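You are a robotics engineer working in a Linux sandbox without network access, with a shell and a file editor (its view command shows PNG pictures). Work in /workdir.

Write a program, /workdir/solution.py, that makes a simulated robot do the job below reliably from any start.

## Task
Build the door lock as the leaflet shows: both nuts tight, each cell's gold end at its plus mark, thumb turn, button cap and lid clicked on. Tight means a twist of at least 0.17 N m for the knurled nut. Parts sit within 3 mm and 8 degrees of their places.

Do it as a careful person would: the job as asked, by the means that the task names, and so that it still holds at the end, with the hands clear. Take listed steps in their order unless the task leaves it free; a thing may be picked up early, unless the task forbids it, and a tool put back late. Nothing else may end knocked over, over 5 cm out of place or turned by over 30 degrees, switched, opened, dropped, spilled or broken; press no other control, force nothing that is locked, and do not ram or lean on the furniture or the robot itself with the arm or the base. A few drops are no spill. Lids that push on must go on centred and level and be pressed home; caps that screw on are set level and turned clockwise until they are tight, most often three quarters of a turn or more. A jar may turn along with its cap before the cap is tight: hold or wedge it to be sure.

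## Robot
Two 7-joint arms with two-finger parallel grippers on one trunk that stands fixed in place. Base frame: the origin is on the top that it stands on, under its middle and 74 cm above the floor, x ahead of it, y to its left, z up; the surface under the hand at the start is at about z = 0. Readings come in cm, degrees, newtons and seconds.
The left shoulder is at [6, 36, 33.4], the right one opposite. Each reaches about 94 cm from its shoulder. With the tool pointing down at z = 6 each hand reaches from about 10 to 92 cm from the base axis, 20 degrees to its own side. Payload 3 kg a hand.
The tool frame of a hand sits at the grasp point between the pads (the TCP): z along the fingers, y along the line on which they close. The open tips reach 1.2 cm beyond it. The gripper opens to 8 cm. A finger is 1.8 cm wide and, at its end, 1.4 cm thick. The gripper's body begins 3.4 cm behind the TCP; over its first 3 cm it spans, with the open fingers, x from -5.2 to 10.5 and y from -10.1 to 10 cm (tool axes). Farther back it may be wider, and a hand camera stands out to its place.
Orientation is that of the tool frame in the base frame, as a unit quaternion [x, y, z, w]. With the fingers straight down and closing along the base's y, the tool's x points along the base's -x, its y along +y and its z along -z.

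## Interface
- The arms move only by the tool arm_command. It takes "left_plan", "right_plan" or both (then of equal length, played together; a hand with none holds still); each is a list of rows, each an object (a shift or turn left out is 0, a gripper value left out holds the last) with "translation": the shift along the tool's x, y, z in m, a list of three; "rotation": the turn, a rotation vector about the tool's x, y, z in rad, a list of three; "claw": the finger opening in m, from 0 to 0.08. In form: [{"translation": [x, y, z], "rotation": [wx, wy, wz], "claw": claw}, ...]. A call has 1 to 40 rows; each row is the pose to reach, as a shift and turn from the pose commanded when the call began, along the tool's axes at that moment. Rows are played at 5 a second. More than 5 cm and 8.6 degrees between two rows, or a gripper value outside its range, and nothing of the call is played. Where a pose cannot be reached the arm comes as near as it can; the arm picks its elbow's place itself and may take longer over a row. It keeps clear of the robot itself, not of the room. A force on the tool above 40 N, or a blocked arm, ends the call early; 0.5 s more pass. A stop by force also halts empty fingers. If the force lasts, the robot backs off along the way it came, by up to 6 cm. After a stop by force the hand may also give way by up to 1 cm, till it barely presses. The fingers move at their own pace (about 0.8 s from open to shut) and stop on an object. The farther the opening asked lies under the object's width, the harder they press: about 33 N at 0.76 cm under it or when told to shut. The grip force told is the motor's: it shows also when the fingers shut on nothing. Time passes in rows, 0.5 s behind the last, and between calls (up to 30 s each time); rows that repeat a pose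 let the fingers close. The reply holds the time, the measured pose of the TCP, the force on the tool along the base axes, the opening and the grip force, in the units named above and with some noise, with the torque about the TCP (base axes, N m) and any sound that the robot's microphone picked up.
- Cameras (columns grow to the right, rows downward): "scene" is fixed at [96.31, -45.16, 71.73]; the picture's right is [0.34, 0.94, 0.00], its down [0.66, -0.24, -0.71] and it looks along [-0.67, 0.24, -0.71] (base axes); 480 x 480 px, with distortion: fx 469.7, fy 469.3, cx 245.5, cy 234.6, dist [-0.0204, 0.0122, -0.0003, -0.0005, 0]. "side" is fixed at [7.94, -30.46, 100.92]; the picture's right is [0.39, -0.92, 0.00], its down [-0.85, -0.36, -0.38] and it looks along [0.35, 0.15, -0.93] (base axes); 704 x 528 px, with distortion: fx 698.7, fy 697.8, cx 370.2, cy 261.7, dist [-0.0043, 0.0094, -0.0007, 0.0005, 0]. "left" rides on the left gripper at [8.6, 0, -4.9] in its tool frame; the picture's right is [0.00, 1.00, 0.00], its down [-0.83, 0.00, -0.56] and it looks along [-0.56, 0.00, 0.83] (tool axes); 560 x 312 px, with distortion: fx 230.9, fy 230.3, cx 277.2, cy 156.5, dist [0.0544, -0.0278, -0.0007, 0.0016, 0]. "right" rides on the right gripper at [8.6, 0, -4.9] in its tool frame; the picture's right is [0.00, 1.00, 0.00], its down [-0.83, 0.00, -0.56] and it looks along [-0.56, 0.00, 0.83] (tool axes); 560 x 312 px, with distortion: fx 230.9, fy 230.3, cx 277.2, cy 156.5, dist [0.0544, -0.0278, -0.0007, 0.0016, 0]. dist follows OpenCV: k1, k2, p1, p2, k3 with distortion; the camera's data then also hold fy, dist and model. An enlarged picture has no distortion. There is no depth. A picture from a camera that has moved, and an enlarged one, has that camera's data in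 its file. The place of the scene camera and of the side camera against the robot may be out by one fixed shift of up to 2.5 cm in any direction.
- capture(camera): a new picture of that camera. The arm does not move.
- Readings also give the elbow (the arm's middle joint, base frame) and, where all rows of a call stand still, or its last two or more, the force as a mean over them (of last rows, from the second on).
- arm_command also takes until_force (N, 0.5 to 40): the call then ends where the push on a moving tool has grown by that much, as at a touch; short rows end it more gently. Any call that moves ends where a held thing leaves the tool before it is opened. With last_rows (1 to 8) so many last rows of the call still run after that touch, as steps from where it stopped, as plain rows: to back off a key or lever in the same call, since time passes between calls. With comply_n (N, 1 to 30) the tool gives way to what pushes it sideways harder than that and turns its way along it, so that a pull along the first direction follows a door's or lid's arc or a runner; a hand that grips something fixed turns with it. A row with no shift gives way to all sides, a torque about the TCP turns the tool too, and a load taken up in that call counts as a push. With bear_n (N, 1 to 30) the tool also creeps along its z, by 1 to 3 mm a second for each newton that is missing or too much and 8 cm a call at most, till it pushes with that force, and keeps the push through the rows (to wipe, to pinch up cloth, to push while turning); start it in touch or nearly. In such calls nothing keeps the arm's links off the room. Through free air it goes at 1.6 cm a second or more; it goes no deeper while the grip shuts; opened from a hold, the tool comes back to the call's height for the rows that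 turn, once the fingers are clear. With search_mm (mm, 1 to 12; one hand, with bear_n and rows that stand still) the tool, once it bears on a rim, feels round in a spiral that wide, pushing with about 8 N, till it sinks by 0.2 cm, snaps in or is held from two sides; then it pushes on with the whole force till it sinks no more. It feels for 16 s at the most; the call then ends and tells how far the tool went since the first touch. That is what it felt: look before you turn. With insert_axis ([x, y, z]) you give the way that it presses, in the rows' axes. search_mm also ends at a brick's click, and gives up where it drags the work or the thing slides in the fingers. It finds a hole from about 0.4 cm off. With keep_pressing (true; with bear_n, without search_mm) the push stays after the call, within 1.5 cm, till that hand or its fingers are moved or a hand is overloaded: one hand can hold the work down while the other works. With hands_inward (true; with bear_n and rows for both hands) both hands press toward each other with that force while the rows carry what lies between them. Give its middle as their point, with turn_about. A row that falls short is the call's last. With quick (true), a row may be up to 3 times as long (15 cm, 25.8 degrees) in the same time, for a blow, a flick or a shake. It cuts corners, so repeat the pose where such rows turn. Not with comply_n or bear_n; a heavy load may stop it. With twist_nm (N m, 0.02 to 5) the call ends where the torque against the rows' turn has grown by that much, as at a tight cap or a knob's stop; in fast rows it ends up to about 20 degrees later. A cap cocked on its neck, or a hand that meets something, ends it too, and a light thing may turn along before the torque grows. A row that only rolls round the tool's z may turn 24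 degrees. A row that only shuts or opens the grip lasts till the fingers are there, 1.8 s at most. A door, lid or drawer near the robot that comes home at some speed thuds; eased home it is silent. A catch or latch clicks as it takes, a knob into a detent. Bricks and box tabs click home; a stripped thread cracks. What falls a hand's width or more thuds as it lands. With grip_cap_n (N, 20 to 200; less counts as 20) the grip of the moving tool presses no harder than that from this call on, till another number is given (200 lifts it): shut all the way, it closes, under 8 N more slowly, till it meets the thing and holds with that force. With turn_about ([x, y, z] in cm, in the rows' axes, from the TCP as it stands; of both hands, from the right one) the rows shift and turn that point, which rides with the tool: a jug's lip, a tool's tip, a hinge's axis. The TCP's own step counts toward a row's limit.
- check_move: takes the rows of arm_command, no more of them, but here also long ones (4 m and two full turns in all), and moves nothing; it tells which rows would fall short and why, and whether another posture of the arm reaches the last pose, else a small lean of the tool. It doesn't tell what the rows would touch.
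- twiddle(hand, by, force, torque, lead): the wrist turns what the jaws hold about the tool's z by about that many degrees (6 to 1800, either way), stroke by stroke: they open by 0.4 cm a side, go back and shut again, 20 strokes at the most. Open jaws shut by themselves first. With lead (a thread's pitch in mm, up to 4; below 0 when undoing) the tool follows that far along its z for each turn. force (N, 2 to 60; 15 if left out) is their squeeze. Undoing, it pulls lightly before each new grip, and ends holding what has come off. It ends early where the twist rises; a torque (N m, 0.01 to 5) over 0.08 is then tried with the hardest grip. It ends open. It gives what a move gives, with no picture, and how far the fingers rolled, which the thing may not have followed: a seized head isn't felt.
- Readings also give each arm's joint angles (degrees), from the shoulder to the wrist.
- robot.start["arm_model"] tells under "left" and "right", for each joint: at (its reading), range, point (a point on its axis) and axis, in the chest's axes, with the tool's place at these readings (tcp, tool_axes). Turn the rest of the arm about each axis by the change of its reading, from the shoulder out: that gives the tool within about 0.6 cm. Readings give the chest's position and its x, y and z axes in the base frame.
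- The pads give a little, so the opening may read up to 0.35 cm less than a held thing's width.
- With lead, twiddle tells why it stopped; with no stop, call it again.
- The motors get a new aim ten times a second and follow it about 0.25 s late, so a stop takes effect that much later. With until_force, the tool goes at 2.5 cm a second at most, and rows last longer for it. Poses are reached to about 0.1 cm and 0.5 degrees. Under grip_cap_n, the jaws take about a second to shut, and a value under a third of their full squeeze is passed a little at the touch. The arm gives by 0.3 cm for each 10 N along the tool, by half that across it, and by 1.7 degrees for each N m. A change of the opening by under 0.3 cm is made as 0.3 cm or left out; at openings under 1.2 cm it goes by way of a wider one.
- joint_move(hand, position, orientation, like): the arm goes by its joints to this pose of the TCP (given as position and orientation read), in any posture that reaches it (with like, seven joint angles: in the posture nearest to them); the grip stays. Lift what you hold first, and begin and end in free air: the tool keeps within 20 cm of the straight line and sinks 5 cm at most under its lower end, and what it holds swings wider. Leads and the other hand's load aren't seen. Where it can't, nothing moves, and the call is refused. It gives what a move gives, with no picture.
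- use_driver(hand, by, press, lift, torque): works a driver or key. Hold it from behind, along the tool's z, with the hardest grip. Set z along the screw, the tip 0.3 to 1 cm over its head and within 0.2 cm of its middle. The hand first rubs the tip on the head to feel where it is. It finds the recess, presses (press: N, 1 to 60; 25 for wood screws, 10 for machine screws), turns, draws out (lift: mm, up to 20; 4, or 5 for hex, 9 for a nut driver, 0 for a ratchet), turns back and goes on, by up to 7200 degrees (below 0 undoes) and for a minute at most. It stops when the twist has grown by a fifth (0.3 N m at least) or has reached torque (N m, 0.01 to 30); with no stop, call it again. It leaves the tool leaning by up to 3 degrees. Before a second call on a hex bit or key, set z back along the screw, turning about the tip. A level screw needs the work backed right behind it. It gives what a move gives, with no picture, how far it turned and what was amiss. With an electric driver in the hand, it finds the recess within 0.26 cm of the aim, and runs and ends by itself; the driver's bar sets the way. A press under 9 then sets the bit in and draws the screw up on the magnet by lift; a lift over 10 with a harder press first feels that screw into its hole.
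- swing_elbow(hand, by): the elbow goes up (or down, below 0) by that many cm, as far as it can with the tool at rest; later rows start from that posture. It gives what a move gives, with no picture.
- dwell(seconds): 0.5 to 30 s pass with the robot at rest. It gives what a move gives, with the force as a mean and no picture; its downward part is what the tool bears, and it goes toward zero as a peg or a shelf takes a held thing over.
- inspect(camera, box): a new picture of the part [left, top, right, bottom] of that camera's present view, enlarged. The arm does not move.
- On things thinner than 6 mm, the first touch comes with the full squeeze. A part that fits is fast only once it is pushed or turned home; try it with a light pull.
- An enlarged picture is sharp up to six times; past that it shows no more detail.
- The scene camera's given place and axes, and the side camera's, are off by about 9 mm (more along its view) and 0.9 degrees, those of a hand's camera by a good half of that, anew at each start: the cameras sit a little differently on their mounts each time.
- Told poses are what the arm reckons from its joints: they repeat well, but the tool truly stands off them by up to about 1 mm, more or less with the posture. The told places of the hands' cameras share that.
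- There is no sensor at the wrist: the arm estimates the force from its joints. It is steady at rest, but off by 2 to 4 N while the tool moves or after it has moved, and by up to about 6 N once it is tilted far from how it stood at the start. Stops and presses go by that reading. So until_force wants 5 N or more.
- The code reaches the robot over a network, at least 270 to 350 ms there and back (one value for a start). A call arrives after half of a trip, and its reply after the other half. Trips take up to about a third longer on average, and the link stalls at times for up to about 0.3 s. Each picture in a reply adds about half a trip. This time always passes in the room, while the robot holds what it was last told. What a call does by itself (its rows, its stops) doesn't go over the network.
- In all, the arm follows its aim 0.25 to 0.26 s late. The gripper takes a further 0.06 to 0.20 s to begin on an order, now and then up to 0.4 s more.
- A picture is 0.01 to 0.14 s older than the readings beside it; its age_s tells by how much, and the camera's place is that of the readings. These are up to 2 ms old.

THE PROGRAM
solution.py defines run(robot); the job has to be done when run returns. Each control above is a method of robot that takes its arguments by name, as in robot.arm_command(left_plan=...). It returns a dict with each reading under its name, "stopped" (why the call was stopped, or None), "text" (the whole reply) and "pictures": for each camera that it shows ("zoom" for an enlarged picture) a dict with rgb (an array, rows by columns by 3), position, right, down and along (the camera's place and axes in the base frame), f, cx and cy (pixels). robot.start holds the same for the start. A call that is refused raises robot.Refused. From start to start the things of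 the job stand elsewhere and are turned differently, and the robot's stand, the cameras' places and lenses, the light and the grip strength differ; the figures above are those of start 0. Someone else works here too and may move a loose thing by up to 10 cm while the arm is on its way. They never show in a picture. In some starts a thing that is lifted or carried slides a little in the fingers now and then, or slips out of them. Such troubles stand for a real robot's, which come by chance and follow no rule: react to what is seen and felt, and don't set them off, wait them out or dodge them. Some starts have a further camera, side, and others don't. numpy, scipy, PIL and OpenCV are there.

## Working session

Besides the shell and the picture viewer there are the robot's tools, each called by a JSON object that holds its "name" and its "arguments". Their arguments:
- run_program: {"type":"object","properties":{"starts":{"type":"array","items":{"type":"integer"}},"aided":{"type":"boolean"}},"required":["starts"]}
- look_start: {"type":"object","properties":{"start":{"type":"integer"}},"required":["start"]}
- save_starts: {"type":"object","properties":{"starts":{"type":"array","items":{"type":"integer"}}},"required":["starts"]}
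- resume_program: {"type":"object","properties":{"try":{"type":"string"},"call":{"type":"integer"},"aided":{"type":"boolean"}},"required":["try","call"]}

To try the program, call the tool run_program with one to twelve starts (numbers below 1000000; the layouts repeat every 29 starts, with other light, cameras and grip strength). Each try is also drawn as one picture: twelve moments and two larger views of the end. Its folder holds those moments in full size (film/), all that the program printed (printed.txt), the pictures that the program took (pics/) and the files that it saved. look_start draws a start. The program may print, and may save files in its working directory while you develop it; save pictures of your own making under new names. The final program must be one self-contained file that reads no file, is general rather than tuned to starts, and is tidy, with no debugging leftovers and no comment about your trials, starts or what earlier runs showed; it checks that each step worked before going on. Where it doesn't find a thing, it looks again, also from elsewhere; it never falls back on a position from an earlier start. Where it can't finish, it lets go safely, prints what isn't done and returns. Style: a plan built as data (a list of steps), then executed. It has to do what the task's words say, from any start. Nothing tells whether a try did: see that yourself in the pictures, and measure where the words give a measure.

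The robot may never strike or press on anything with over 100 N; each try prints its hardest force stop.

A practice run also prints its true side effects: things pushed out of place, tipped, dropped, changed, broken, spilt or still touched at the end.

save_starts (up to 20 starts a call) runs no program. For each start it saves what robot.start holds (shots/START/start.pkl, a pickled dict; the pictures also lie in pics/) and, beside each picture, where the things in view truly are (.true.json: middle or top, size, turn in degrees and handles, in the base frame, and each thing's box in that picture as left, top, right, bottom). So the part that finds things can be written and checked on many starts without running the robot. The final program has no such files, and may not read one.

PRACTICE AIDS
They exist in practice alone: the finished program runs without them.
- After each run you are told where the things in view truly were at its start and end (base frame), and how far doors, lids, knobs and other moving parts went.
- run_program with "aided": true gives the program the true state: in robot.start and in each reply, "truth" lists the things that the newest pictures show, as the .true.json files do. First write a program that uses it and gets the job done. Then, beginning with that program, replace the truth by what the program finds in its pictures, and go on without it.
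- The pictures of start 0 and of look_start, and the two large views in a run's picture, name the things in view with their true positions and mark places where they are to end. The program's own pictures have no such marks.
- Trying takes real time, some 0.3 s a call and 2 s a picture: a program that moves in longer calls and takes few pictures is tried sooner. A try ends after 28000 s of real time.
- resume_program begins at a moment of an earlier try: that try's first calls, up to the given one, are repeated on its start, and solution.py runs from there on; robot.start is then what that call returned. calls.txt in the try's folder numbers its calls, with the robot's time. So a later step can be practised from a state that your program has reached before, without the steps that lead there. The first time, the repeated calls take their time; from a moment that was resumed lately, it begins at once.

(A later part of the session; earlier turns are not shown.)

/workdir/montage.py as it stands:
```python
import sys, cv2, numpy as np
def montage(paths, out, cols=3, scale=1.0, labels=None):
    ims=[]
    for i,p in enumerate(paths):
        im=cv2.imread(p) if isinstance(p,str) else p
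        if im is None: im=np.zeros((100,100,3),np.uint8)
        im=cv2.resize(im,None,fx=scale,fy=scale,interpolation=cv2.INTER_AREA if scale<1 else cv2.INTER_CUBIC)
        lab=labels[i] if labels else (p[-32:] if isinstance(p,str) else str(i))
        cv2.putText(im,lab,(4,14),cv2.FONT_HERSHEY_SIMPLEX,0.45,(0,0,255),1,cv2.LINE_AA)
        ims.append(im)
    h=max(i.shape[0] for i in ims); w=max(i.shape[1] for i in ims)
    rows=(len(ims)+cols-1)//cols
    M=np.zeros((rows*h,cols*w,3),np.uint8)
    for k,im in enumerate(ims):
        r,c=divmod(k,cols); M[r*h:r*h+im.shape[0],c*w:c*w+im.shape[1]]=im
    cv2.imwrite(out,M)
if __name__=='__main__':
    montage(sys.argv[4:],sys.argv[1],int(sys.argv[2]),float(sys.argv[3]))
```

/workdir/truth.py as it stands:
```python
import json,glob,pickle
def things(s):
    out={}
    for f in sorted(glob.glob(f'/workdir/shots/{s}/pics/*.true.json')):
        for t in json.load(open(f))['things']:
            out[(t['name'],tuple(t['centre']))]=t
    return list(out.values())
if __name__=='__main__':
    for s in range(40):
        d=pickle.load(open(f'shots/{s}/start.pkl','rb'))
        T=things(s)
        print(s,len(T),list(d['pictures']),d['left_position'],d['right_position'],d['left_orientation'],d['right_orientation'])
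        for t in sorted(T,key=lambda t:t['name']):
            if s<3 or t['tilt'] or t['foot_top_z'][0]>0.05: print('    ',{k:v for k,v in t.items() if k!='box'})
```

```bash
cd /workdir; cat src/a_geom.py src/b_arm.py
```

```text
"""Builds the door lock of the leaflet with two arms and their hand cameras.

Lengths are in cm and angles in degrees unless a name says otherwise. A pose is a 4 x 4 matrix.
"""
import itertools
from dataclasses import dataclass
from functools import cache, cached_property

import cv2
import numpy as np
from scipy import ndimage
from scipy.spatial import ConvexHull
from scipy.spatial.distance import cdist
from scipy.spatial.transform import Rotation


# ---------------------------------------------------------------- poses

def pose(xyz=(0, 0, 0), yaw=0.0):
    """A shift and a turn about z."""
    c, s = np.cos(np.radians(yaw)), np.sin(np.radians(yaw))
    return np.array([[c, -s, 0, xyz[0]], [s, c, 0, xyz[1]], [0, 0, 1, xyz[2]], [0, 0, 0, 1.0]])


def shift(x=0.0, y=0.0, z=0.0):
    return pose((x, y, z))


def twist(v):
    """The pose given by three shifts and a rotation vector."""
    T = pose(v[:3])
    T[:3, :3] = cv2.Rodrigues(np.radians(np.array(v[3:6], float)))[0]
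    return T


def turn(x=0.0, y=0.0, z=0.0):
    return twist([0, 0, 0, x, y, z])


def untwist(T):
    return np.r_[T[:3, 3], Rotation.from_matrix(T[:3, :3]).as_rotvec(degrees=True)]


def inv(T):
    out = np.eye(4)
    out[:3, :3] = T[:3, :3].T
    out[:3, 3] = -T[:3, :3].T @ T[:3, 3]
    return out


def apply(T, points):
    return np.asarray(points, float) @ T[:3, :3].T + T[:3, 3]


def yaw_of(T):
    return np.degrees(np.arctan2(T[1, 0], T[0, 0]))


def wrap(angle, period=360.0):
    return (angle + period / 2) % period - period / 2


def norm(v, axis=-1):
    return np.sqrt(np.sum(np.square(v), axis=axis))


# ---------------------------------------------------------------- shapes

class Solid:
    """A convex piece of one colour. A flat one is a mark on a face that looks along `facing`.

    The outline of a piece that is not `sharp` does not show as a clean edge.
    """

    def __init__(self, points, colour, facing=None, sharp=True):
        self.points = np.array(points, float)
        self.colour, self.sharp = colour, sharp
        self.facing = None if facing is None else np.array(facing, float)
        self._planes = None

    @property
    def planes(self):
        if self._planes is None:
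            self._planes = np.unique(ConvexHull(self.points).equations.round(5), axis=0)
        return self._planes

    def moved(self, T):
        facing = None if self.facing is None else T[:3, :3] @ self.facing
        out = Solid(apply(T, self.points), self.colour, facing, self.sharp)
        if facing is None:
            out._planes = self.planes @ inv(T)
        return out

    def skin(self, spacing):
        """Points on the surface, about `spacing` apart."""
        found = []
        for a, b, c in self.points[ConvexHull(self.points).simplices]:
            n = int(max(norm(b - a), norm(c - a)) / spacing * 1.5) + 1
            u, v = np.nonzero(np.add.outer(np.arange(n + 1), np.arange(n + 1)) <= n)
            found.append(a + np.outer(u / n, b - a) + np.outer(v / n, c - a))
        found = np.vstack(found)
        found = found[np.argsort(-norm(found - self.points.mean(0)))]
        return found[np.unique(np.round(found / spacing), axis=0, return_index=True)[1]]


def circle(x, y, z, r, n=28):
    a = np.arange(n) * 2 * np.pi / n
    r = r * (1 + (np.pi / n) ** 2 / 3)
    return np.c_[x + r * np.cos(a), y + r * np.sin(a), np.full(n, z, float)]


def block(x, y, z, colour, bevel=0.0):
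    """A box between the limits x, y and z, with its edges rounded by `bevel`."""
    inner = np.array(list(itertools.product(*[(lo + bevel, hi - bevel) for lo, hi in (x, y, z)])))
    if not bevel:
        return Solid(inner, colour)
    out = np.sign(inner - inner.mean(0))
    ways = np.array([w for w in itertools.product((0, 1), repeat=3) if any(w)], float)
    ways /= norm(ways)[:, None]
    return Solid((inner[:, None] + bevel * out[:, None] * ways).reshape(-1, 3), colour)


def rod(x, y, z, r, colour, bevel=0.0):
    """An upright cylinder between the heights z, with its top edge cut by `bevel`."""
    rings = [circle(x, y, z[0], r), circle(x, y, z[1] - bevel, r)]
    return Solid(np.vstack(rings + ([circle(x, y, z[1], r - bevel)] if bevel else [])), colour)


def disc(x, y, z, r, colour):
    return Solid(circle(x, y, z, r), colour, (0, 0, 1))


def patch(x, y, z, colour, sharp=True):
    return Solid([(u, v, z) for u in x for v in y], colour, (0, 0, 1), sharp)


def placed(solids, T):
    return [s.moved(T) for s in solids]


def blocked(eye, points, solids):
    """Which of the points are hidden from the eye by any of the solids."""
    rays = points - eye
    lengths = norm(rays)
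    hidden = np.zeros(len(points), bool)
    for s in solids:
        if s.facing is not None:
            continue
        middle = s.points.mean(0) - eye
        reach = np.max(norm(s.points - eye - middle))
        near = np.flatnonzero((middle @ middle - (rays @ middle / lengths) ** 2 < reach ** 2) & ~hidden)
        if len(near):
            rate = rays[near] @ s.planes[:, :3].T
            gap = -(s.planes[:, :3] @ eye + s.planes[:, 3] + 0.008)
            t = gap / np.where(np.abs(rate) < 1e-9, 1e-9, rate)
            enter = np.where(rate < -1e-9, t, 0).max(1)
            hidden[near] = enter < np.where(rate < -1e-9, 1, t).min(1).clip(None, 1)
    return hidden


# ---------------------------------------------------------------- pictures

class Picture:
    """A picture with the model of its camera. `at` is the camera's pose: x right, y down, z ahead."""

    def __init__(self, data, at=None):
        self.rgb = data['rgb']
        self.height, self.width = self.rgb.shape[:2]
        self.focal = np.array([data['f'], data.get('fy', data['f'])], float)
        self.centre = np.array([data['cx'], data['cy']], float)
        self.dist = np.array(data.get('dist', np.zeros(5)), float)
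        self.told = pose(data['position'])
        axes = np.column_stack([data['right'], data['down'], data['along']])
        self.told[:3, :3] = Rotation.from_matrix(axes).as_matrix()
        self.at = self.told if at is None else at
        self.shades = {}

    @cached_property
    def tone(self):
        """The picture with its dark tones spread, for finding edges."""
        return cv2.GaussianBlur(np.sqrt(self.rgb.astype(np.float32) + 12), (0, 0), 0.7)

    def pixels(self, local):
        """Where points in the camera's own frame show."""
        xy = local[..., :2] / np.maximum(local[..., 2:], 1e-2)
        if self.dist.any():
            k1, k2, p1, p2, _ = self.dist
            x, y = xy[..., 0].clip(-3, 3), xy[..., 1].clip(-3, 3)
            r2 = np.minimum(x * x + y * y, 2.3)
            gain = 1 + k1 * r2 + k2 * r2 * r2
            xy = np.stack([x * gain + 2 * p1 * x * y + p2 * (r2 + 2 * x * x),
                           y * gain + 2 * p2 * x * y + p1 * (r2 + 2 * y * y)], -1)
        return xy * self.focal + self.centre - 0.5

    def project(self, points):
        return self.pixels(apply(inv(self.at), points))

    def inside(self, uv, border=0):
        return np.all((uv >= border) & (uv <= [self.width - 1 - border, self.height - 1 - border]), axis=-1)

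    def on_level(self, uv, z):
        """The points at height z that show at these pixels."""
        K = np.array([[self.focal[0], 0, self.centre[0] - 0.5], [0, self.focal[1], self.centre[1] - 0.5], [0, 0, 1]])
        xy = cv2.undistortPoints(np.array(uv, float).reshape(-1, 1, 2), K, self.dist)[:, 0]
        rays = np.c_[xy, np.ones(len(xy))] @ self.at[:3, :3].T
        return self.at[:3, 3] + rays * ((z - self.at[2, 3]) / np.minimum(rays[:, 2], -1e-3))[:, None]


def sample(image, uv):
    return cv2.remap(image, uv[..., 0].astype(np.float32), uv[..., 1].astype(np.float32), cv2.INTER_LINEAR,
                     borderMode=cv2.BORDER_REPLICATE)


# ---------------------------------------------------------------- the arms
# Joint angles are kept in the right arm's sense; the left arm reads its roll joints the other way.

HANDS = ('left', 'right')
OTHER = {'left': 'right', 'right': 'left'}
SHOULDER = {'left': np.array([6.0, 36.0, 33.4]), 'right': np.array([6.0, -36.0, 33.4])}
SENSE = {'left': np.array([-1, 1, -1, 1, -1, 1, -1.0]), 'right': np.ones(7)}
MIRROR = {'left': np.array([1, -1, 1.0]), 'right': np.ones(3)}
JOINT_RANGE = np.array([[-164, 164], [-99, 99], [-164, 164], [6, 174], [-164, 164], [-33, 179], [-209, 119.0]])
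LIMITS = {h: np.sort(JOINT_RANGE * SENSE[h][:, None], axis=1) for h in HANDS}
LINKS = np.array([[0, 0, 0], [0, 0, 0], [0, 0, 31.6], [8.25, 0, 0], [-8.25, 0, 38.4], [0, 0, 0], [-8.8, 0, 0]])
AXES = (2, 1, 2, 1, 2, 1, 2)
TOOL_LENGTH = 20.7
POINTING_DOWN = turn(y=180)
MOUNT = shift(8.6, 0, -4.9) @ turn(y=-34.2) @ turn(z=90)
TIP = 1.2
EMPTY_HAND = 4.0
CARRY_HEIGHT = 16.0

# Spheres (x, y, z, radius) that cover each link in its own frame; the last list is in the tool frame.
LINK_SPHERES = [
    [(0, -7.3, 0, 5.8), (0, -3, 0, 5.8), (0, -4, -7, 5.6), (0, -1, -12.5, 5.6), (0, 0, -17, 5.8)],
    [(0, 7.3, 0, 5.8), (0, 3, 0, 5.8), (0, 4, 7, 5.6), (0, 1, 12.5, 5.6), (0, 0, 17, 5.8)],
    [(0, 0, -10, 5.8), (3, 2, -4.5, 5.8), (8.25, 6, 0, 5.5), (8.25, 2, 0, 5.7)],
    [(0, -2, 0, 5.7), (0, -6, 0, 5.5), (-5.2, -2, 4.5, 5.8), (-8.25, 0, 10, 5.8)],
    [(0, 0, -23, 5.8), (0, 3, -18.5, 5.3), (0, 6.5, -14, 3.8), (0, 8.3, -10, 3.5), (0, 9.3, -6, 3.7),
     (0, 8.3, 0, 5), (0, 4.5, 0, 5.2)],
    [(0, -0.8, 0, 5.2), (-4.5, 0, -0.5, 5.2), (-8.8, 0, -4, 5), (-8.8, 0, 1, 5)],
    [(0, 0, -13, 4.8), (0, -6, -12.3, 3), (0, 0, -7, 3.5), (0, 4, -6.7, 3.3), (0, -4, -6.7, 3.3),
     (0, 7.7, -6.3, 3), (0, -7.7, -6.3, 3), (0, 7.7, -9.5, 3), (0, -7.7, -9.5, 3),
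     (-4, 0, -6, 2.5), (-4, 0, -9, 2.5), (5.3, 0, -8, 1.5), (8.8, 0, -5.9, 2.5)],
]
SPHERE_LINK = np.concatenate([[k] * len(s) for k, s in enumerate(LINK_SPHERES)])
SPHERES = np.vstack(LINK_SPHERES)
SPHERES[SPHERE_LINK == 6, 2] += TOOL_LENGTH
FOOT_SPHERES = np.array([(0, 0, 10, 5.9), (0.3, 0, 3, 7.2), (-6, 0, 5, 7.5), (-3, 5, -1, 5), (-3, -5, -1, 5),
                         (-10.5, 4.5, 0, 5.8), (-10.5, -4.5, 0, 5.8)])
MAST_SPHERES = np.array([(0, 0, 2.5, 5.6), (3, 0, 9.5, 4.4), (-2, 0, 9.5, 4.4), (-7, 0, 9.5, 4.4)]
                        + [(0.23 * (12 - z), 0, z, 2.8) for z in np.arange(14, 76, 3.5)] + [(-17, 0, 85, 13)])
STAND_SPHERES = np.vstack([MAST_SPHERES] + [FOOT_SPHERES + [*SHOULDER[h][:2], 0, 0] for h in HANDS])


def rotations(axis, angles):
    """Rotation matrices about y (axis 1) or z (axis 2)."""
    c, s = np.cos(np.radians(angles)), np.sin(np.radians(angles))
    R = np.zeros(np.shape(angles) + (3, 3))
    i, j = (2, 0) if axis == 1 else (0, 1)
    R[..., axis, axis], R[..., i, i], R[..., j, j], R[..., j, i], R[..., i, j] = 1, c, c, s, -s
    return R


def link_frames(hand, q):
    """Axes (n, 7, 3, 3) and origins (n, 7, 3) of the links for postures q (n, 7)."""
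    R, p = np.eye(3), np.tile(SHOULDER[hand], (len(q), 1))
    axes, origins = [], []
    for k in range(7):
        p = p + R @ LINKS[k]
        R = R @ rotations(AXES[k], q[:, k])
        axes.append(R)
        origins.append(p)
    return np.stack(axes, 1), np.stack(origins, 1)


def tool_pose(hand, q):
    R, p = link_frames(hand, np.array([q]))
    T = pose(p[0, 6] + TOOL_LENGTH * R[0, 6, :, 2])
    T[:3, :3] = R[0, 6]
    return T


def tool_points(hand, q):
    R, p = link_frames(hand, q)
    return p[:, 6] + TOOL_LENGTH * R[:, 6, :, 2]


def tool_at(xyz, yaw=0.0, lean=0.0):
    """The tool pointing down, camera behind it as seen along `yaw`, tips leant toward the camera's side."""
    return pose(xyz, yaw) @ POINTING_DOWN @ turn(y=lean)


def postures(hand, T, step=4.0):
    """All postures that give this tool pose, for rolls of the last joint `step` apart."""
    q7 = np.tile(np.arange(*LIMITS[hand][6], step), 2)
    branch = np.repeat([1, -1], len(q7) // 2)
    R6 = T[:3, :3] @ rotations(2, -q7)
    back = SHOULDER[hand] - (apply(T, [0, 0, -TOOL_LENGTH]) - R6 @ LINKS[6])
    upper, fore = LINKS[2] + LINKS[3], LINKS[4]
    with np.errstate(invalid='ignore'):
        bend = np.arccos((norm(back) ** 2 - upper @ upper - fore @ fore) / (2 * norm(upper) * norm(fore)))
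        q4 = np.degrees(bend + np.arctan2(upper[0], upper[2]) - np.arctan2(fore[0], fore[2]))
        v4 = -(rotations(1, -q4) @ upper + fore)
        v6 = np.einsum('nji,nj->ni', R6, back)
        q6 = np.degrees(branch * np.arccos(v4[:, 2] / np.hypot(v6[:, 0], v6[:, 2])) - np.arctan2(v6[:, 0], v6[:, 2]))
    v5 = np.einsum('nij,nj->ni', rotations(1, q6), v6)
    q5 = np.degrees(np.arctan2(0, v4[:, 0]) - np.arctan2(v5[:, 1], v5[:, 0]))
    R3 = R6 @ rotations(1, -q6) @ rotations(2, -q5) @ rotations(1, -q4)
    q1 = np.degrees(np.arctan2(R3[:, 1, 2], R3[:, 0, 2]))
    q2 = np.degrees(np.arccos(R3[:, 2, 2].clip(-1, 1)))
    q3 = np.degrees(np.arctan2(R3[:, 2, 1], -R3[:, 2, 0]))
    q = np.vstack([np.c_[wrap(np.c_[q1 + flip, sign * q2, q3 + flip, q4, q5, q6]), q7]
                   for sign, flip in ((1, 0), (-1, 180))])
    return q[limit_room(hand, q) > 0]


def limit_room(hand, q):
    return np.minimum(q - LIMITS[hand][:, 0], LIMITS[hand][:, 1] - q).min(-1)


def follow(hand, q, T, steps=4):
    """The postures through which the least joint motion takes the tool straight to T."""
    start = tool_pose(hand, q)
    path = [np.array(q, float)]
    for k in range(1, steps + 1):
        goal, q = between(start, T, k / steps), path[-1].copy()
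        for _ in range(3):
            R, p = (a[0] for a in link_frames(hand, q[None]))
            tcp = p[6] + TOOL_LENGTH * R[6, :, 2]
            axes = R[np.arange(7), :, AXES]
            J = np.c_[np.cross(axes, tcp - p), 30 * axes].T
            miss = np.r_[goal[:3, 3] - tcp, 30 * cv2.Rodrigues(goal[:3, :3] @ R[6].T)[0][:, 0]]
            q += np.degrees(J.T @ np.linalg.solve(J @ J.T + 0.01 * np.eye(6), miss))
        path.append(q)


def between(A, B, share):
    return A @ twist(untwist(inv(A) @ B) * share)


def sphere_centres(hand, q):
    R, p = link_frames(hand, q)
    return np.einsum('nkij,kj->nki', R[:, SPHERE_LINK], SPHERES[:, :3] * MIRROR[hand]) + p[:, SPHERE_LINK]
```

```bash
cd /workdir; cat src/c_motion.py src/d_shapes.py
```

```text
# ---------------------------------------------------------------- moving clear of things

class Trouble(Exception):
    """A step did not work; the program may try it again."""


SELF_PAIRS = np.array([(i, j) for i, j in itertools.combinations(range(len(SPHERES)), 2)
                       if SPHERE_LINK[j] - SPHERE_LINK[i] >= 4
                       or SPHERE_LINK[i] == 4 and SPHERE_LINK[j] == 6 and SPHERES[i, 2] < -5])
JOINT_WEIGHT = np.array([1, 1, 1, 1, 0.6, 0.6, 0.35])


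class Room:
    """What the links must keep clear of: the robot itself, the table, walls and tall things."""

    def __init__(self):
        self.walls = np.zeros((0, 4))
        self.tall = []
        self.posture = {}

    def clearance(self, hand, q, load=0.0, alone=False):
        """The least gap of each posture. `load` is the radius of a ball round the fingertips."""
        centres, radii, links = sphere_centres(hand, q), SPHERES[:, 3], SPHERE_LINK
        i, j = SELF_PAIRS.T
        gaps = [norm(centres[:, i] - centres[:, j]) - radii[i] - radii[j] + 0.5, centres[..., 2] - radii + 2]
        if load:
            centres = np.concatenate([centres, tool_points(hand, q)[:, None]], 1)
            radii, links = np.r_[radii, load], np.r_[links, 6]
        fixed = STAND_SPHERES
        if not alone:
            other = sphere_centres(OTHER[hand], self.posture[OTHER[hand]][None])[0]
            fixed = np.vstack([fixed, np.c_[other, SPHERES[:, 3] + 1.5]])
        outer = links >= 2
        apart = cdist(centres[:, outer].reshape(-1, 3), fixed[:, :3]) - fixed[:, 3]
        gaps.append(apart.min(1).reshape(len(q), -1) - radii[outer])
        gaps += [centres[:, outer] @ wall[:3] + wall[3] - radii[outer] for wall in self.walls]
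        gaps += [(centres @ s.planes[:, :3].T + s.planes[:, 3]).max(-1) - radii for s in self.tall]
        return np.concatenate(gaps, 1).min(1)

    def choices(self, hand, T, load=0.0, alone=False, step=5.0):
        """Free postures for a tool pose with their costs, the most comfortable first."""
        q = postures(hand, T, step)
        q = q[(limit_room(hand, q) > 4) & (np.abs(q[:, 2]) < 100) & (np.abs(q[:, 4]) < 120) & (q[:, 3] > 35)]
        if not len(q):
            return q, np.zeros(0)
        gap = self.clearance(hand, q, load, alone)
        cost = ((q[:, 2] / 45) ** 2 + (q[:, 4] / 55) ** 2 + 25 / limit_room(hand, q) + 6 / gap.clip(0.5, 8)
                + (np.minimum(q[:, 3] - 60, 0) / 15) ** 2)
        order = [k for k in np.argsort(cost) if gap[k] > 0.5]
        return q[order], cost[order]

    def route(self, hand, start, goal, load):
        """Postures through which straight joint moves lead to the goal, well above the work."""
        ends = np.array([start, goal])
        need = min(2.5, self.clearance(hand, ends, load).min() - 0.3)
        floor = min(CARRY_HEIGHT, tool_points(hand, ends)[:, 2].min()) - 1.5

        def free(a, b):
            q = np.linspace(a, b, 2 + int(np.abs(JOINT_WEIGHT * (b - a)).max() / 2))
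            level = link_frames(hand, q)[0][:, 6, 2, 2].max() < -0.2
            return level and tool_points(hand, q)[:, 2].min() > floor and self.clearance(hand, q, load).min() > need

        if free(start, goal):
            return [goal]
        random = np.random.default_rng(0)
        trees = [[[start]], [[goal]]]
        for attempt in range(2500):
            aim = random.normal(start + random.random() * (goal - start), (15 + attempt / 25) * JOINT_WEIGHT)
            aim = aim.clip(LIMITS[hand][:, 0] + 5, LIMITS[hand][:, 1] - 5)
            grown = []
            for tree in trees:
                path = min(tree, key=lambda p: norm(JOINT_WEIGHT * (p[-1] - aim)))
                for share in (1.0, 0.3):
                    step = path[-1] + share * (aim - path[-1])
                    if free(path[-1], step):
                        tree.append(path + [step])
                        grown += [tree[-1]] * (share == 1)
                        break
            if len(grown) == 2:
                path, short = grown[0] + grown[1][-2::-1], [start]
                while len(path) > 1:
                    path = path[next((k for k in range(len(path) - 1, 1, -1) if free(path[0], path[k])), 1):]
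                    short.append(path[0])
                return short[1:]
        raise Trouble(f'no free way for the {hand} arm')


class Arm:
    """One arm with its hand and camera."""

    def __init__(self, name, link, room):
        self.name, self.link, self.room = name, link, room
        self.mount = np.eye(4)
        self.load = EMPTY_HAND
        self.aim = self.at

    def reading(self, key):
        return np.array(self.link.readings[f'{self.name}_{key}'], float)

    @property
    def at(self):
        T = pose(self.reading('position'))
        T[:3, :3] = Rotation.from_quat(self.reading('orientation')).as_matrix()
        return T

    @property
    def q(self):
        return self.reading('joint angles') * SENSE[self.name]

    @property
    def width(self):
        return float(self.reading('gripper_width'))

    def play(self, rows, **options):
        return self.link.call('arm_command', **{f'{self.name}_plan': rows}, **options)

    def line(self, goal, pace=2.5, claw=None, **options):
        """Goes straight, `pace` cm a row; tells why it was stopped, if it was."""
        move = untwist(inv(self.aim) @ goal)
        count = int(np.clip(np.ceil(max(norm(move[:3]) / pace, norm(move[3:]) / 7)), 1, 40))
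        grip = {} if claw is None else {'claw': float(np.clip(claw, 0, 8)) / 100}
        stopped = self.play([{'translation': (move[:3] * k / count / 100).tolist(),
                              'rotation': np.radians(move[3:] * k / count).tolist(), **grip}
                             for k in range(1, count + 1)], **options)['stopped']
        self.aim = self.at if stopped else goal
        return stopped

    def grip(self, opening, **options):
        self.play([{'claw': float(np.clip(opening, 0, 8)) / 100}], **options)
        return self.width

    def travel(self, goal):
        """Goes by the joints to a posture, on a way that is clear."""
        for target in self.room.route(self.name, self.q, goal, self.load):
            start = self.q
            way = tool_points(self.name, np.linspace(start, target, 9))
            bow = norm(way - np.linspace(way[0], way[-1], 9)).max()
            pieces = 1 + int(max(np.sqrt(bow / 5), np.abs(JOINT_WEIGHT * (target - start)).max() / 70))
            for q in np.linspace(start, target, pieces + 1)[1:]:
                T = tool_pose(self.name, q)
                reply = self.link.call('joint_move', hand=self.name, position=T[:3, 3].tolist(),
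                                       orientation=Rotation.from_matrix(T[:3, :3]).as_quat().tolist(),
                                       like=(q * SENSE[self.name]).tolist())
                self.aim = T
                if reply['stopped'] or norm(self.at[:3, 3] - T[:3, 3]) > 2:
                    self.aim = self.at
                    raise Trouble(f'the {self.name} arm was stopped on its way')

    def picture(self, box=None):
        if box is None:
            data = self.link.call('capture', camera=self.name)['pictures'][self.name]
        else:
            data = self.link.call('inspect', camera=self.name, box=[int(round(b)) for b in box])['pictures']['zoom']
        picture = Picture(data)
        picture.at = picture.told @ self.mount
        return picture


class Link:
    """The robot, with its newest readings."""

    def __init__(self, robot, room):
        self.robot, self.room, self.readings = robot, room, {}
        self.note(robot.start)

    def note(self, reply):
        self.readings.update(reply)
        for hand in HANDS:
            self.room.posture[hand] = np.array(self.readings[f'{hand}_joint angles'], float) * SENSE[hand]

    def call(self, control, **arguments):
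        try:
            reply = getattr(self.robot, control)(**arguments)
        except self.robot.Refused as refusal:
            raise Trouble(f'{control} was refused: {refusal}') from None
        self.note(reply)
        return reply


# ---------------------------------------------------------------- the lock and its parts
# A part's frame lies on its underside. The base's frame lies on the table, x toward the bolt, y toward the leaflet.

DECK = 1.57
SLOTS = (-9.0, -7.2, -5.4, -3.6)
STUDS = ((-0.7, 0.5), (9.3, 4.0))
SPINDLE, POST, RING, BOLT_PIN, CRADLE = (4.2, 1.0), (7.1, 1.7), (6.8, 4.25), (6.4, -2.4), (1.0, 3.2)
STEM = (-3.5, -3.6)


def slab(x, y, z, colour, side=None):
    """A box whose top face shows as a face of its own."""
    return [block(x, y, z, colour if side is None else side), patch(x, y, z[1], colour)]


def peg(x, y, z, r, colour, bevel=0.0, side=None):
    return [rod(x, y, z, r, colour if side is None else side, bevel), disc(x, y, z[1], r - bevel, colour)]


def roller(axis, span, z, r, colour):
    """A cylinder that lies along x (axis 0) or y (axis 1) at height z."""
    return rod(0, 0, span, r, colour).moved(shift(z=z) @ (turn(x=-90) if axis else turn(y=90)))


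def base_shape():
    solids = [block((-13.12, 13.6), (-7.38, 7.38), (0, 1.2), 'grey', 0.1)]
    solids += slab((-10.7, 10.7), (-5.9, 5.9), (1.2, DECK), 'steel', '')
    solids += [rod(x, y, (1.2, 1.28), 0.37, '') for x in (-12.17, 12.6) for y in (-6.4, 6.4)]
    solids += [patch((-10.04, -2.55), (-2.55, 2.55), DECK, 'black')]
    solids += [block((x - 0.15, x + 0.15), (-2.55, 2.55), (DECK, 2.2), 'black') for x in np.arange(-9.9, -2, 1.8)]
    for side in (-1, 1):
        section = ((2.95, DECK), (2.95, 2.56), (2.55, DECK), (2.55, 2.26))
        solids.append(Solid([(x, side * y, z) for x in (-10.04, -2.55) for y, z in section], 'black'))
        solids.append(block((9.0, 9.94), sorted(BOLT_PIN[1] + side * np.array([1.05, 1.35])), (DECK, 2.12), ''))
        end = CRADLE[0] + side * np.array([1.75, 1.45, 0.8])
        solids.append(block(sorted(end[:2]), (1.95, 4.45), (DECK, 1.92), 'black'))
        solids += [block(sorted(end[1:]), y, (DECK, 1.92), 'black') for y in ((1.95, 2.25), (4.15, 4.45))]
        x = 1.3 + side * 1.9
        solids += [rod(x, -4.4, (DECK, 2.12), 0.4, 'gold'), rod(x, -4.4, (2.12, 2.86), 0.17, 'gold', 0.05)]
    solids += [rod(*RING, (DECK, 1.95), 1.05, 'black'), disc(*RING, 1.95, 0.75, '')]
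    solids += [block((-0.3, 2.9), (-2.2, -1.7), (DECK, 2.12), 'black')]
    solids += peg(*BOLT_PIN, (DECK, 2.62), 0.3, '', 0.1)
    for at, collar, step, r, top in [(STUDS[0], 0.42, 4.58, 0.295, 5.84), (STUDS[1], 0.42, 4.58, 0.295, 5.84),
                                     (SPINDLE, 0.6, 2.12, 0.295, 6.64), (POST, 0.5, 2.12, 0.245, 3.85)]:
        solids += [rod(*at, (DECK, step), collar, '')] + peg(*at, (step, top), r, '', 0.1)
    return solids


def plus_mark(slot, end):
    return patch((SLOTS[slot] - 0.73, SLOTS[slot] + 0.73), (0.87 * end, 2.5 * end), DECK + 0.01, 'gold')


def gear_shape(root, hub, bore, colour):
    return ([Solid(rod(0, 0, (0, 0.55), root + 0.13, colour).points, colour, sharp=False), disc(0, 0, 0.6, root, colour)]
            + peg(0, 0, (0.6, 1.6), hub, colour) + [disc(0, 0, 1.6, bore, '')])


def finger_marks(opening):
    """The sides of both fingers that face the camera, in the tool frame."""
    return [Solid([(0.87, side * (opening / 2 + y), z) for y in span for z in (-0.545, 1.115)], colour, (1, 0, 0))
            for side in (-1, 1) for span, colour in (((0.0, 0.936), 'black'), ((0.936, 1.433), 'white'))]


def hand_boxes(opening, closing_to=None):
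    """Boxes (low and high corner, tool frame) round fingers, body and camera."""
    inner = (opening if closing_to is None else closing_to) / 2
    boxes = [((-3.2, -10.3, -13), (3.2, 10.3, -3.4)), ((-5.3, -3, -13), (-3.2, 3, -5.2)),
             ((6.3, -2.3, -9), (11, 2.3, -3.6))]
    for x, thick, z in ((0.9, 1.44, (-0.55, TIP)), (1.07, 1.9, (-1.6, -0.55)), (1.07, 2.65, (-3.4, -1.6))):
        boxes += [((-x, inner, z[0]), (x, opening / 2 + thick, z[1])), ((-x, -opening / 2 - thick, z[0]), (x, -inner, z[1]))]
    return np.array(boxes, float)


def finger_solids(opening):
    return [block(*box.T, '') for box in hand_boxes(opening)[3:]]


@dataclass
class Grip:
    """Where the fingertips come to on a part, the width there, and the turns of the hand that suit."""
    tips: tuple
    width: float
    yaws: tuple = (0, 180)


@dataclass(eq=False)
class Kind:
    """A kind of part. It looks the same when turned by `period`; the first grip is the one for fitting it."""
    name: str
    solids: list
    period: float = 360
    grips: tuple = ()

    @cached_property
    def points(self):
        return np.vstack([s.points for s in self.solids])

    @cached_property
    def radius(self):
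        return norm(self.points[:, :2]).max()

    @cached_property
    def height(self):
        return self.points[:, 2].max()

    @cached_property
    def skin(self):
        """Points all over the surface."""
        return np.vstack([s.skin(0.25 + self.radius / 40) for s in self.solids if s.facing is None])


ROUND = 15
BASE = Kind('base', base_shape())
CELL = Kind('cell', [roller(1, (-2.5, 0.9), 0.7, 0.7, 'teal'), roller(1, (0.9, 2.36), 0.7, 0.7, 'gold'),
                     roller(1, (2.36, 2.5), 0.7, 0.22, '')],
            360, (Grip((0, 0, 0.55), 5.0), Grip((0, 0, 0.3), 1.4, (90, 270)),
                  Grip((0, 1.4, 0.3), 1.4, (90, 270)), Grip((0, -1.4, 0.3), 1.4, (90, 270))))
BUZZER = Kind('buzzer', [rod(0, 0, (0, 1.3), 0.69, 'black'), disc(0, 0, 1.3, 0.14, '')],
              ROUND, (Grip((0, 0, 0.6), 1.4, (0,)),))
BOLT = Kind('bolt', slab((-3.17, 1.86), (-1, 1), (0, 1.2), 'steel', '')
            + [block((1.86, 3.2), (-0.98, 0.98), (0, 1.3), 'gold', 0.2), disc(-2.14, 0, 1.2, 0.38, '')],
            360, (Grip((-0.5, 0, 0.6), 2.0), Grip((1.5, 0, 0.4), 2.0), Grip((-2, 0, 0.4), 2.0)))
BOARD = Kind('board', slab((-2.49, 2.49), (-1.79, 1.79), (0, 0.17), 'board')
             + [block((-0.95, 0.95), (-0.9, 0.5), (0.17, 1.6), 'blue', 0.08),
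                block((1.55, 2.24), (0.2, 1.4), (0.17, 0.67), 'white'),
                block((-2.15, -1.25), (0.35, 1.25), (0.17, 0.33), 'black')]
             + [disc(x, -1.18, 0.17, 0.26, '') for x in (-1.9, 1.9)],
             360, (Grip((0, -0.2, 0.55), 1.4), Grip((0, -0.2, 0.85), 1.9, (90, 270))))
MOTOR = Kind('motor', [block((-1.4, 1.4), (-0.89, 0.89), (0, 1.7), '', 0.28),
                       patch((-0.6, 1.1), (-0.6, 0.6), 1.7, 'steel', False), patch((-1.19, -0.6), (-0.6, 0.6), 1.71, 'red'),
                       roller(0, (1.4, 2.0), 0.88, 0.15, ''), roller(0, (2.0, 3.63), 0.88, 0.36, 'white')],
             360, (Grip((0.1, 0, 0.7), 1.8),))
LARGE_GEAR = Kind('large gear', gear_shape(1.65, 0.85, 0.34, 'white'), ROUND, (Grip((0, 0, 0.78), 1.7, (0,)),))
SMALL_GEAR = Kind('small gear', gear_shape(1.07, 0.65, 0.29, 'orange'), ROUND, (Grip((0, 0, 0.82), 1.3, (0,)),))
COVER = Kind('cover', slab((-6.29, 6.29), (-5.79, 5.79), (0, 3.4), 'steel', '')
             + peg(-0.1, 1, (3.4, 4.5), 2.1, 'steel', side='') + [disc(-0.1, 1, 4.5, 0.38, 'hole')]
             + [disc(x - 4.3, y, 3.4, 0.4, 'hole') for x, y in STUDS] + peg(*STEM, (3.4, 4.0), 0.4, 'white', 0.08),
             360, (Grip((-0.1, 1, 3.58), 4.2, tuple(range(0, 360, 15))),))
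NUT = Kind('nut', [rod(0, 0, (0, 0.37), 0.7, ''), rod(0, 0, (0.37, 1.36), 1.21, 'gold'),
                   disc(0, 0, 1.4, 1.17, 'gold'), disc(0, 0, 1.4, 0.33, '')],
           ROUND, (Grip((0, 0, 0.55), 2.4, (0,)),))
CAP = Kind('button cap', peg(0, 0, (0, 1.2), 0.945, 'red', 0.1), ROUND, (Grip((0, 0, 0.4), 1.9, (0,)),))
TURN = Kind('thumb turn', [rod(0, 0, (0, 0.7), 1.49, 'black'), block((-1.69, 1.69), (-0.445, 0.445), (0.67, 2.2), 'black', 0.28)],
            180, (Grip((0, 0, 0.95), 0.9, (0,)), Grip((0, 0, 1.0), 3.4, (90,))))
LID = Kind('lid', [block((-4.14, 4.14), (-3.34, 3.34), (-0.1, 2.19), 'black', 0.28),
                   block((-1.7, 1.7), (-0.6, 0.6), (2.0, 3.2), 'grey', 0.2)],
           180, (Grip((0, 0, 2.38), 1.2, (0,)), Grip((0, 0, 2.38), 3.4, (90,))))
RACK = Kind('rack', [block((-7.3, 7.3), (-1.5, 1.5), (0, 0.5), 'wood')]
            + [block((x + side - 0.15, x + side + 0.15), (-1.5, 1.5), (0.5, 0.9), 'wood')
               for x in (-5.7, -1.9, 1.9, 5.7) for side in (-0.9, 0.9)], 180)
SHEET = turn(x=61.5)
LEAFLET = Kind('leaflet', placed([patch((-21, 21), (0, 30.2), 0, 'paper')]
                                 + [patch(x, y, 0.01, 'print') for x, y in (((5.3, 17.8), (1.5, 8.4)), ((-8, 1), (3.8, 7.8)),
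                                                                           ((-17.2, -14), (4.2, 6.4)))], SHEET))
LEAFLET_STAND = Solid([(x, y, z) for x in (-21, 21) for y, z in ((0, 0), (14.4, 26.6), (20, 26.6), (20, 0))], '')
```

```bash
cd /workdir; cat src/e_vision.py lib.py exp/common.py build.py
```

```text
# ---------------------------------------------------------------- finding things by their colours
# A colour is a range of brightness, red and blue (logs, against green), all taken against the table top's colour.

COLOURS = {
    'black': ((-9, -1.05), (-0.35, 0.3), (-0.3, 0.3)),
    'hole': ((-9, -0.9), (-1, 1), (-1, 1)),
    'grey': ((-0.9, 0.3), (0.0, 0.2), (0.1, 0.3)),
    'steel': ((-0.85, 0.9), (0.07, 0.22), (0.05, 0.26)),
    'white': ((-0.15, 0.9), (0.08, 0.24), (-0.02, 0.18)),
    'paper': ((-0.9, 0.9), (0.08, 0.26), (-0.05, 0.18)),
    'print': ((-9, -0.5), (-0.1, 0.4), (-0.1, 0.3)),
    'gold': ((-1.7, 0.8), (0.12, 0.48), (-1.6, -0.14)),
    'wood': ((-0.9, 0.5), (0.24, 0.55), (-0.5, -0.12)),
    'orange': ((-1.6, 0.2), (0.56, 1.3), (-1.7, -0.4)),
    'red': ((-1.4, 0.3), (0.5, 1.9), (-0.25, 0.2)),
    'teal': ((-1.4, 0.2), (-1.4, -0.3), (0.05, 0.35)),
    'blue': ((-1.8, 0.2), (-1.3, -0.1), (0.45, 1.2)),
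    'board': ((-2.3, -0.35), (-1.7, -0.35), (-0.8, -0.08)),
}


def shade(picture, colour):
    """How well each pixel has this colour, from 0 to 1."""
    if not picture.shades:
        logs = np.log(cv2.GaussianBlur(picture.rgb.astype(np.float32), (0, 0), 0.6) + 4)
        few = logs[::3, ::3].reshape(-1, 3)
        green = few[:, 1] - (few[:, 0] + few[:, 2]) / 2
        top = few[(green > 0.07) & (green < 0.3) & (few[:, 1] > 4.2)]
        logs -= np.median(top, axis=0) if len(top) > 0.03 * len(few) else np.log([150, 172, 152])
        light, red, blue = logs.mean(2), logs[..., 0] - logs[..., 1], logs[..., 2] - logs[..., 1]
        picture.shades['tones'] = light, red, blue
        dark = np.clip(-light, 0, 1.5)
        picture.shades['table'] = np.min([(0.095 - (red + blue) / 2) / 0.04, (0.15 + 0.08 * dark - np.abs(red - blue)) / 0.05,
                                          ((red + blue) / 2 + 0.16 + 0.15 * dark) / 0.06, (light + 1.5) / 0.4],
                                         axis=0).clip(0, 1)
    if colour not in picture.shades:
        tones, table = picture.shades['tones'], picture.shades['table']
        beyond = [np.maximum(lo - tone, tone - hi) / soft
                  for tone, (lo, hi), soft in zip(tones, COLOURS[colour], (0.3, 0.06, 0.06))]
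        own = (1 - np.max(beyond, axis=0)).clip(0, 1)
        picture.shades[colour] = own if colour in ('black', 'hole', 'print') else np.maximum(own, 0.25) * (1 - 0.9 * table)
    return picture.shades[colour]


@cache
def probes(kind):
    """Points by colour on what shows of a kind from above, and points that ring its outline."""
    cell = kind.radius / 50
    corner = kind.points.min(0)[:2] - 22 * cell
    size = ((np.ptp(kind.points, axis=0)[1::-1]) / cell).astype(int) + 45
    which = np.zeros(size, np.uint8)
    for k, solid in enumerate(kind.solids):
        rim = cv2.convexHull(((solid.points[:, :2] - corner) / cell * 16).astype(np.int32))
        cv2.fillConvexPoly(which, rim, k + 1, shift=4)

    def spread(mask, count):
        xy = np.c_[columns, rows] * cell + corner
        chosen, gap = [0], norm(xy - xy[0])
        while len(chosen) < min(count, len(xy)):
            chosen.append(gap.argmax())
            gap = np.minimum(gap, norm(xy - xy[chosen[-1]]))
        return xy[chosen], rows[chosen], columns[chosen]

    def height(k, xy):
        solid = kind.solids[k]
        up = solid.planes if solid.facing is None else np.array([np.r_[solid.facing, -solid.facing @ solid.points[0]]])
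        up = up[up[:, 2] > 0.05]
        return np.min(-(up[:, :2] @ xy + up[:, 3]) / up[:, 2])

    inner = {}
    for colour in sorted({s.colour for s in kind.solids} - {''}):
        mask = np.isin(which, [k + 1 for k, s in enumerate(kind.solids) if s.colour == colour])
        depth = ndimage.distance_transform_edt(mask) * cell
        if mask.any():
            count = int(np.clip(np.sqrt(mask.sum()) / 2.5, 4, 30))
            xy, rows, columns = spread(depth >= min(0.15 + kind.radius / 30, 0.6 * depth.max()), count)
            inner[colour] = np.c_[xy, [height(k - 1, p) for k, p in zip(which[rows, columns], xy)]]
    away, nearest = ndimage.distance_transform_edt(which == 0, return_indices=True)
    xy, rows, columns = spread(np.abs(away - min(0.25 / cell + 2, 20)) < 1, 24)
    tops = [max(height(which[r, c] - 1, np.array([c, r]) * cell + corner), 0) for r, c in nearest[:, rows, columns].T]
    return inner, np.c_[xy, np.zeros(len(xy))], np.c_[xy, tops]


def match(picture, kind, places, z=0.0):
    """How well the picture shows this kind standing at each place (x, y, yaw), from 0 to 1."""
    view = inv(picture.at).astype(np.float32)
    c, s = (f(np.radians(places[:, 2:])).astype(np.float32) for f in (np.cos, np.sin))
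    x, y = places[:, :1].astype(np.float32), places[:, 1:2].astype(np.float32)

    def seen(colour, p):
        p = p.astype(np.float32)
        world = np.stack([x + c * p[:, 0] - s * p[:, 1], y + s * p[:, 0] + c * p[:, 1], 0 * x + z + p[:, 2]], -1)
        uv = picture.pixels(world @ view[:3, :3].T + view[:3, 3]).astype(np.float32)
        return np.vstack([cv2.remap(shade(picture, colour), part, None, cv2.INTER_LINEAR)
                          for part in np.array_split(uv, 1 + len(uv) // 30000)])

    inner, low, high = probes(kind)
    shares = [seen(colour, p).mean(1) for colour, p in inner.items()]
    weights = np.sqrt([len(p) for p in inner.values()])
    inside = np.exp(np.average(np.log(np.array(shares) * 0.9 + 0.1), axis=0, weights=weights))
    return inside * (0.2 + 0.8 * np.maximum(seen('table', low), seen('table', high)).mean(1))


def spot(picture, kind, middle, reach, count=1, yaws=None):
    """The best matches (score, pose) of a kind within reach of a point on the table."""
    step = max(0.25, kind.radius / 9)
    line = np.arange(-reach, reach + step / 2, step)
    grid = np.stack(np.meshgrid(line, line), -1).reshape(-1, 2) + np.asarray(middle)[:2]
    inner = probes(kind)[0]
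    colour = min(inner, key=lambda name: (name in ('hole', 'white', 'steel', 'grey', 'paper', 'gold'), -len(inner[name])))
    key = inner[colour][norm(inner[colour] - inner[colour].mean(0)).argmin()]
    local = apply(inv(picture.at), np.c_[grid, np.full(len(grid), key[2])])
    uv = picture.pixels(local)
    ahead = picture.inside(uv) & (local[:, 2] > 3)
    seeds = grid[ahead][shade(picture, colour)[tuple(np.rint(uv[ahead, ::-1]).astype(int).T)] > 0.55]
    seeds = seeds[::1 + len(seeds) // 2500]
    places = np.vstack([np.c_[seeds - pose(yaw=yaw)[:2, :2] @ key[:2], np.full(len(seeds), yaw)]
                        for yaw in (np.arange(0, kind.period, ROUND) if yaws is None else yaws)])
    found = []
    scores = match(picture, kind, places) if len(places) else np.zeros(0)
    while len(found) < count + 1 and len(scores) and scores.max() > 0.2:
        best = places[scores.argmax()]
        scores[norm(places[:, :2] - best[:2]) < min(kind.radius, 1.2 + kind.radius / 4)] = 0
        for scale in (1, 0.5, 0.25):
            near = best + scale * np.array(list(itertools.product(
                step * np.arange(-2, 3) / 2, step * np.arange(-2, 3) / 2, [0] if kind.period == ROUND else [-8, -4, 0, 4, 8])))
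            value = match(picture, kind, near)
            best = np.average(near, axis=0, weights=np.exp((value - value.max()) / 0.01))
        found.append((float(value.max()), pose((*best[:2], 0), best[2])))
    return sorted(found, key=lambda item: -item[0])


# ---------------------------------------------------------------- fitting a shape to the edges in pictures

def outline(picture, solids, T, hiding):
    """Points on the edges that should show, and the edges' normals in the picture."""
    view = inv(picture.at) @ T
    eye = inv(view)[:3, 3]
    points, normals = [np.zeros((0, 3))], [np.zeros((0, 2))]
    for solid in solids:
        local = apply(view, solid.points)
        toward = eye - solid.points[0]
        if not solid.sharp or local[:, 2].min() < 0.5 or solid.facing is not None and toward @ solid.facing < 0.15 * norm(toward):
            continue
        flat = local[:, :2] / local[:, 2:] * picture.focal
        first = cv2.convexHull(flat.astype(np.float32), returnPoints=False)[:, 0]
        second = np.roll(first, -1)
        run = flat[second] - flat[first]
        ends = np.r_[0, np.cumsum(norm(run))]
        at = np.arange(2, ends[-1], max(4, ends[-1] / 250))
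        side = np.searchsorted(ends, at) - 1
        share = ((at - ends[side]) / norm(run[side]))[:, None]
        points.append(solid.points[first[side]] * (1 - share) + solid.points[second[side]] * share)
        normals.append(run[side, ::-1] * [1, -1] / norm(run[side])[:, None])
    points, normals = np.vstack(points), np.vstack(normals)
    local = apply(view, points)
    keep = picture.inside(picture.pixels(local), 4) & (norm(local[:, :2]) < 1.5 * local[:, 2])
    keep[keep] = ~blocked(eye, points[keep], solids)
    keep[keep] = ~blocked(picture.at[:3, 3], apply(T, points[keep]), hiding)
    return points[keep], normals[keep]


def nearest_edges(picture, uv, normals, reach):
    """The offsets along the normals of the best edges within `reach` pixels, and their contrast."""
    pitch = max(0.5, reach.max() / 30)
    lag = max(1, round(1 / pitch))
    steps = np.arange(-int(reach.max() / pitch) - lag - 1, int(reach.max() / pitch) + lag + 2) * pitch
    along = normals[:, ::-1] * [-1, 1]
    profile = sum(sample(picture.tone, (uv + k * along)[:, None] + steps[:, None] * normals[:, None]) for k in (-1, 0, 1)) / 3
    rise, steps = norm(profile[:, 2 * lag:] - profile[:, :-2 * lag]), steps[lag:-lag]
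    peaks = rise[:, 1:-1] * (rise[:, 1:-1] >= rise[:, :-2]) * (rise[:, 1:-1] > rise[:, 2:])
    peaks *= np.abs(steps[1:-1]) <= reach[:, None]
    best = np.argmax(np.sqrt(peaks) * np.exp(-(steps[1:-1] / reach[:, None]) ** 2), axis=1)
    rows = np.arange(len(uv))
    before, top, after = (rise[rows, best + k] for k in range(3))
    between_steps = (0.5 * (before - after) / np.minimum(before - 2 * top + after, -1e-6)).clip(-0.5, 0.5)
    return steps[best + 1] + pitch * between_steps, peaks[rows, best]


def fit(views, solids, guess, spread, reach=0.3, start=None):
    """The pose that lays a shape on the edges of the views (picture, solids in the way), and the share of edges found.

    `spread` tells how far the pose may be off the guess, along and about the shape's axes.
    """
    T = guess if start is None else start
    trust = 1 / np.square(np.array(spread, float))
    found = 0.0
    for span in np.geomspace(reach, 0.06, 3 + int(np.log2(reach / 0.06) * 1.5)):
        slopes, misses, weights, scales, hits = [], [], [], [], []
        for picture, hiding in views:
            points, normals = outline(picture, solids, T, hiding)
            if len(points) < 8:
                continue
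            view = inv(picture.at) @ T
            local = apply(view, points)
            uv, size = picture.pixels(local), local[:, 2] / picture.focal[0]
            offset, contrast = nearest_edges(picture, uv, normals, np.maximum(span / size, 1.6))
            moves = [picture.pixels(apply(view @ twist(v), points)) - uv for v in 1e-3 * np.eye(6)]
            slopes.append(np.array([(m * normals).sum(1) * size / 1e-3 for m in moves]).T)
            misses.append(offset * size)
            scales.append(np.maximum(span / 3.5, 0.6 * size))
            hits.append(contrast > 0.6)
            weights.append(hits[-1] * np.minimum(contrast / 2, 1) * min(1, 150 / len(points)) / (0.03 ** 2 + size ** 2 / 2))
        if not slopes:
            return T, 0.0
        J, miss, weight, scale, hit = (np.concatenate(a) for a in (slopes, misses, weights, scales, hits))
        step, off = np.zeros(6), untwist(inv(guess) @ T)
        for ease in (3, 2, 1.5, 1, 1, 1):
            w = weight / (1 + ((miss - J @ step) / (ease * scale)) ** 2) ** 2
            step = np.linalg.solve(J.T @ (J * w[:, None]) + np.diag(trust), J.T @ (w * miss) - trust * off)
        T = T @ twist(step)
        found = float(np.mean(hit & (np.abs(miss - J @ step) < scale + 0.02)))
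    return T, found
import glob,pickle,sys,json,time
for _f in sorted(glob.glob('/workdir/src/?_*.py')): exec(compile(open(_f).read(),_f,'exec'))
from montage import montage
from truth import things as _things
KIND={'dead bolt':BOLT,'round buzzer':BUZZER,'worm motor':MOTOR,'large gear':LARGE_GEAR,'small gear':SMALL_GEAR,'circuit board':BOARD,'lock cover':COVER,'teal cell':CELL,'knurled nut':NUT,'thumb turn':TURN,'red button cap':CAP,'battery lid':LID}
def true_pose(t):
    k=KIND[t['name']]; T=pose((*t['centre'][:2],t['centre'][2]-t['size'][2]/2 if t['centre'][2]-t['size'][2]/2>.12 else 0),t['yaw'])
    return T@shift(-1.22+.1) if k is MOTOR else T
def true_things(s):
    th=_things(s); th=th.values() if isinstance(th,dict) else th
    return [(KIND[t['name']],true_pose(t)) for t in th if t['name'] in KIND]
def start(s): return pickle.load(open(f'/workdir/shots/{s}/start.pkl','rb'))
def overlay(pic,solids,T,hiding=(),k=1,gain=.7,im=None,colour=(255,0,255)):
    if im is None: im=cv2.resize((255*(pic.rgb[...,::-1]/255.)**gain).astype('u1'),None,fx=k,fy=k,interpolation=cv2.INTER_CUBIC)
    P,n=outline(pic,solids,T,hiding)
    for p in pic.project(apply(T,P)): cv2.circle(im,(int(((p[0]+.5)*k-.5)*16),int(((p[1]+.5)*k-.5)*16)),9,colour,-1,cv2.LINE_AA,4)
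    return im

import pickle
def extra(r): return ' | '.join(l for l in r['text'].split('\n') if not l.startswith(('t:','left_','right_','chest','left joints','right joints')))
LOG=[]
def shot(arm,box=None,tag=''):
    r=arm.link.call('capture',camera=arm.name) if box is None else arm.link.call('inspect',camera=arm.name,box=[int(round(b)) for b in box])
    p=r['pictures'][arm.name if box is None else 'zoom']
    LOG.append(dict(cam=arm.name,box=box,tag=tag,pic=p,read={k:v for k,v in arm.link.readings.items() if k not in('pictures','arm_model')}))
    return Picture(p)
def save(): pickle.dump(LOG,open('log.pkl','wb'))
def known_room(room,P):
    room.walls=np.array([np.r_[-P[:3,1],P[:3,1]@P[:3,3]+45],np.r_[P[:3,0],-P[:3,0]@P[:3,3]+72]])
    room.tall=[Solid(apply(P,[(x,y,z) for x in(-30,30) for y,z in((25,0),(46,0),(46,27),(38,27))]),'')]
def aimed(target,yaw,lean,dist):
    T=tool_at((0,0,0),yaw,lean); C=T@MOUNT
    T[:3,3]=np.array(target)-C[:3,2]*dist-C[:3,3]; return T
def box_for(arm,points,margin=0.3):
    full=Picture(arm.link.robot.start['pictures'][arm.name],arm.at@MOUNT@arm.mount)
    uv=full.project(points); lo,hi=uv.min(0),uv.max(0); c=(lo+hi)/2
    k=min(6,560/(hi[0]-lo[0]),312/(hi[1]-lo[1])); k=max(k,1); h=np.array([280,156])/k
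    c=np.clip(c,h,[560,312]-h); return np.r_[c-h,c+h]
def park(arm,az):
    T=tool_at(SHOULDER[arm.name]*[1,1,0]+apply(pose(yaw=az),[30,0,52]),az)
    q,c=arm.room.choices(arm.name,T,4); arm.travel(q[0])
"""build.py [extra files...]: solution.py = src/[a-z]_*.py (only those up to letter given by -u) + extra"""
import sys,glob
args=sys.argv[1:]; upto='z'
if args and args[0]=='-u': upto=args[1]; args=args[2:]
files=[f for f in sorted(glob.glob('/workdir/src/?_*.py')) if f.split('/')[-1][0]<=upto]+args
open('/workdir/solution.py','w').write(''.join(open(f).read() for f in files))
print(files)
```

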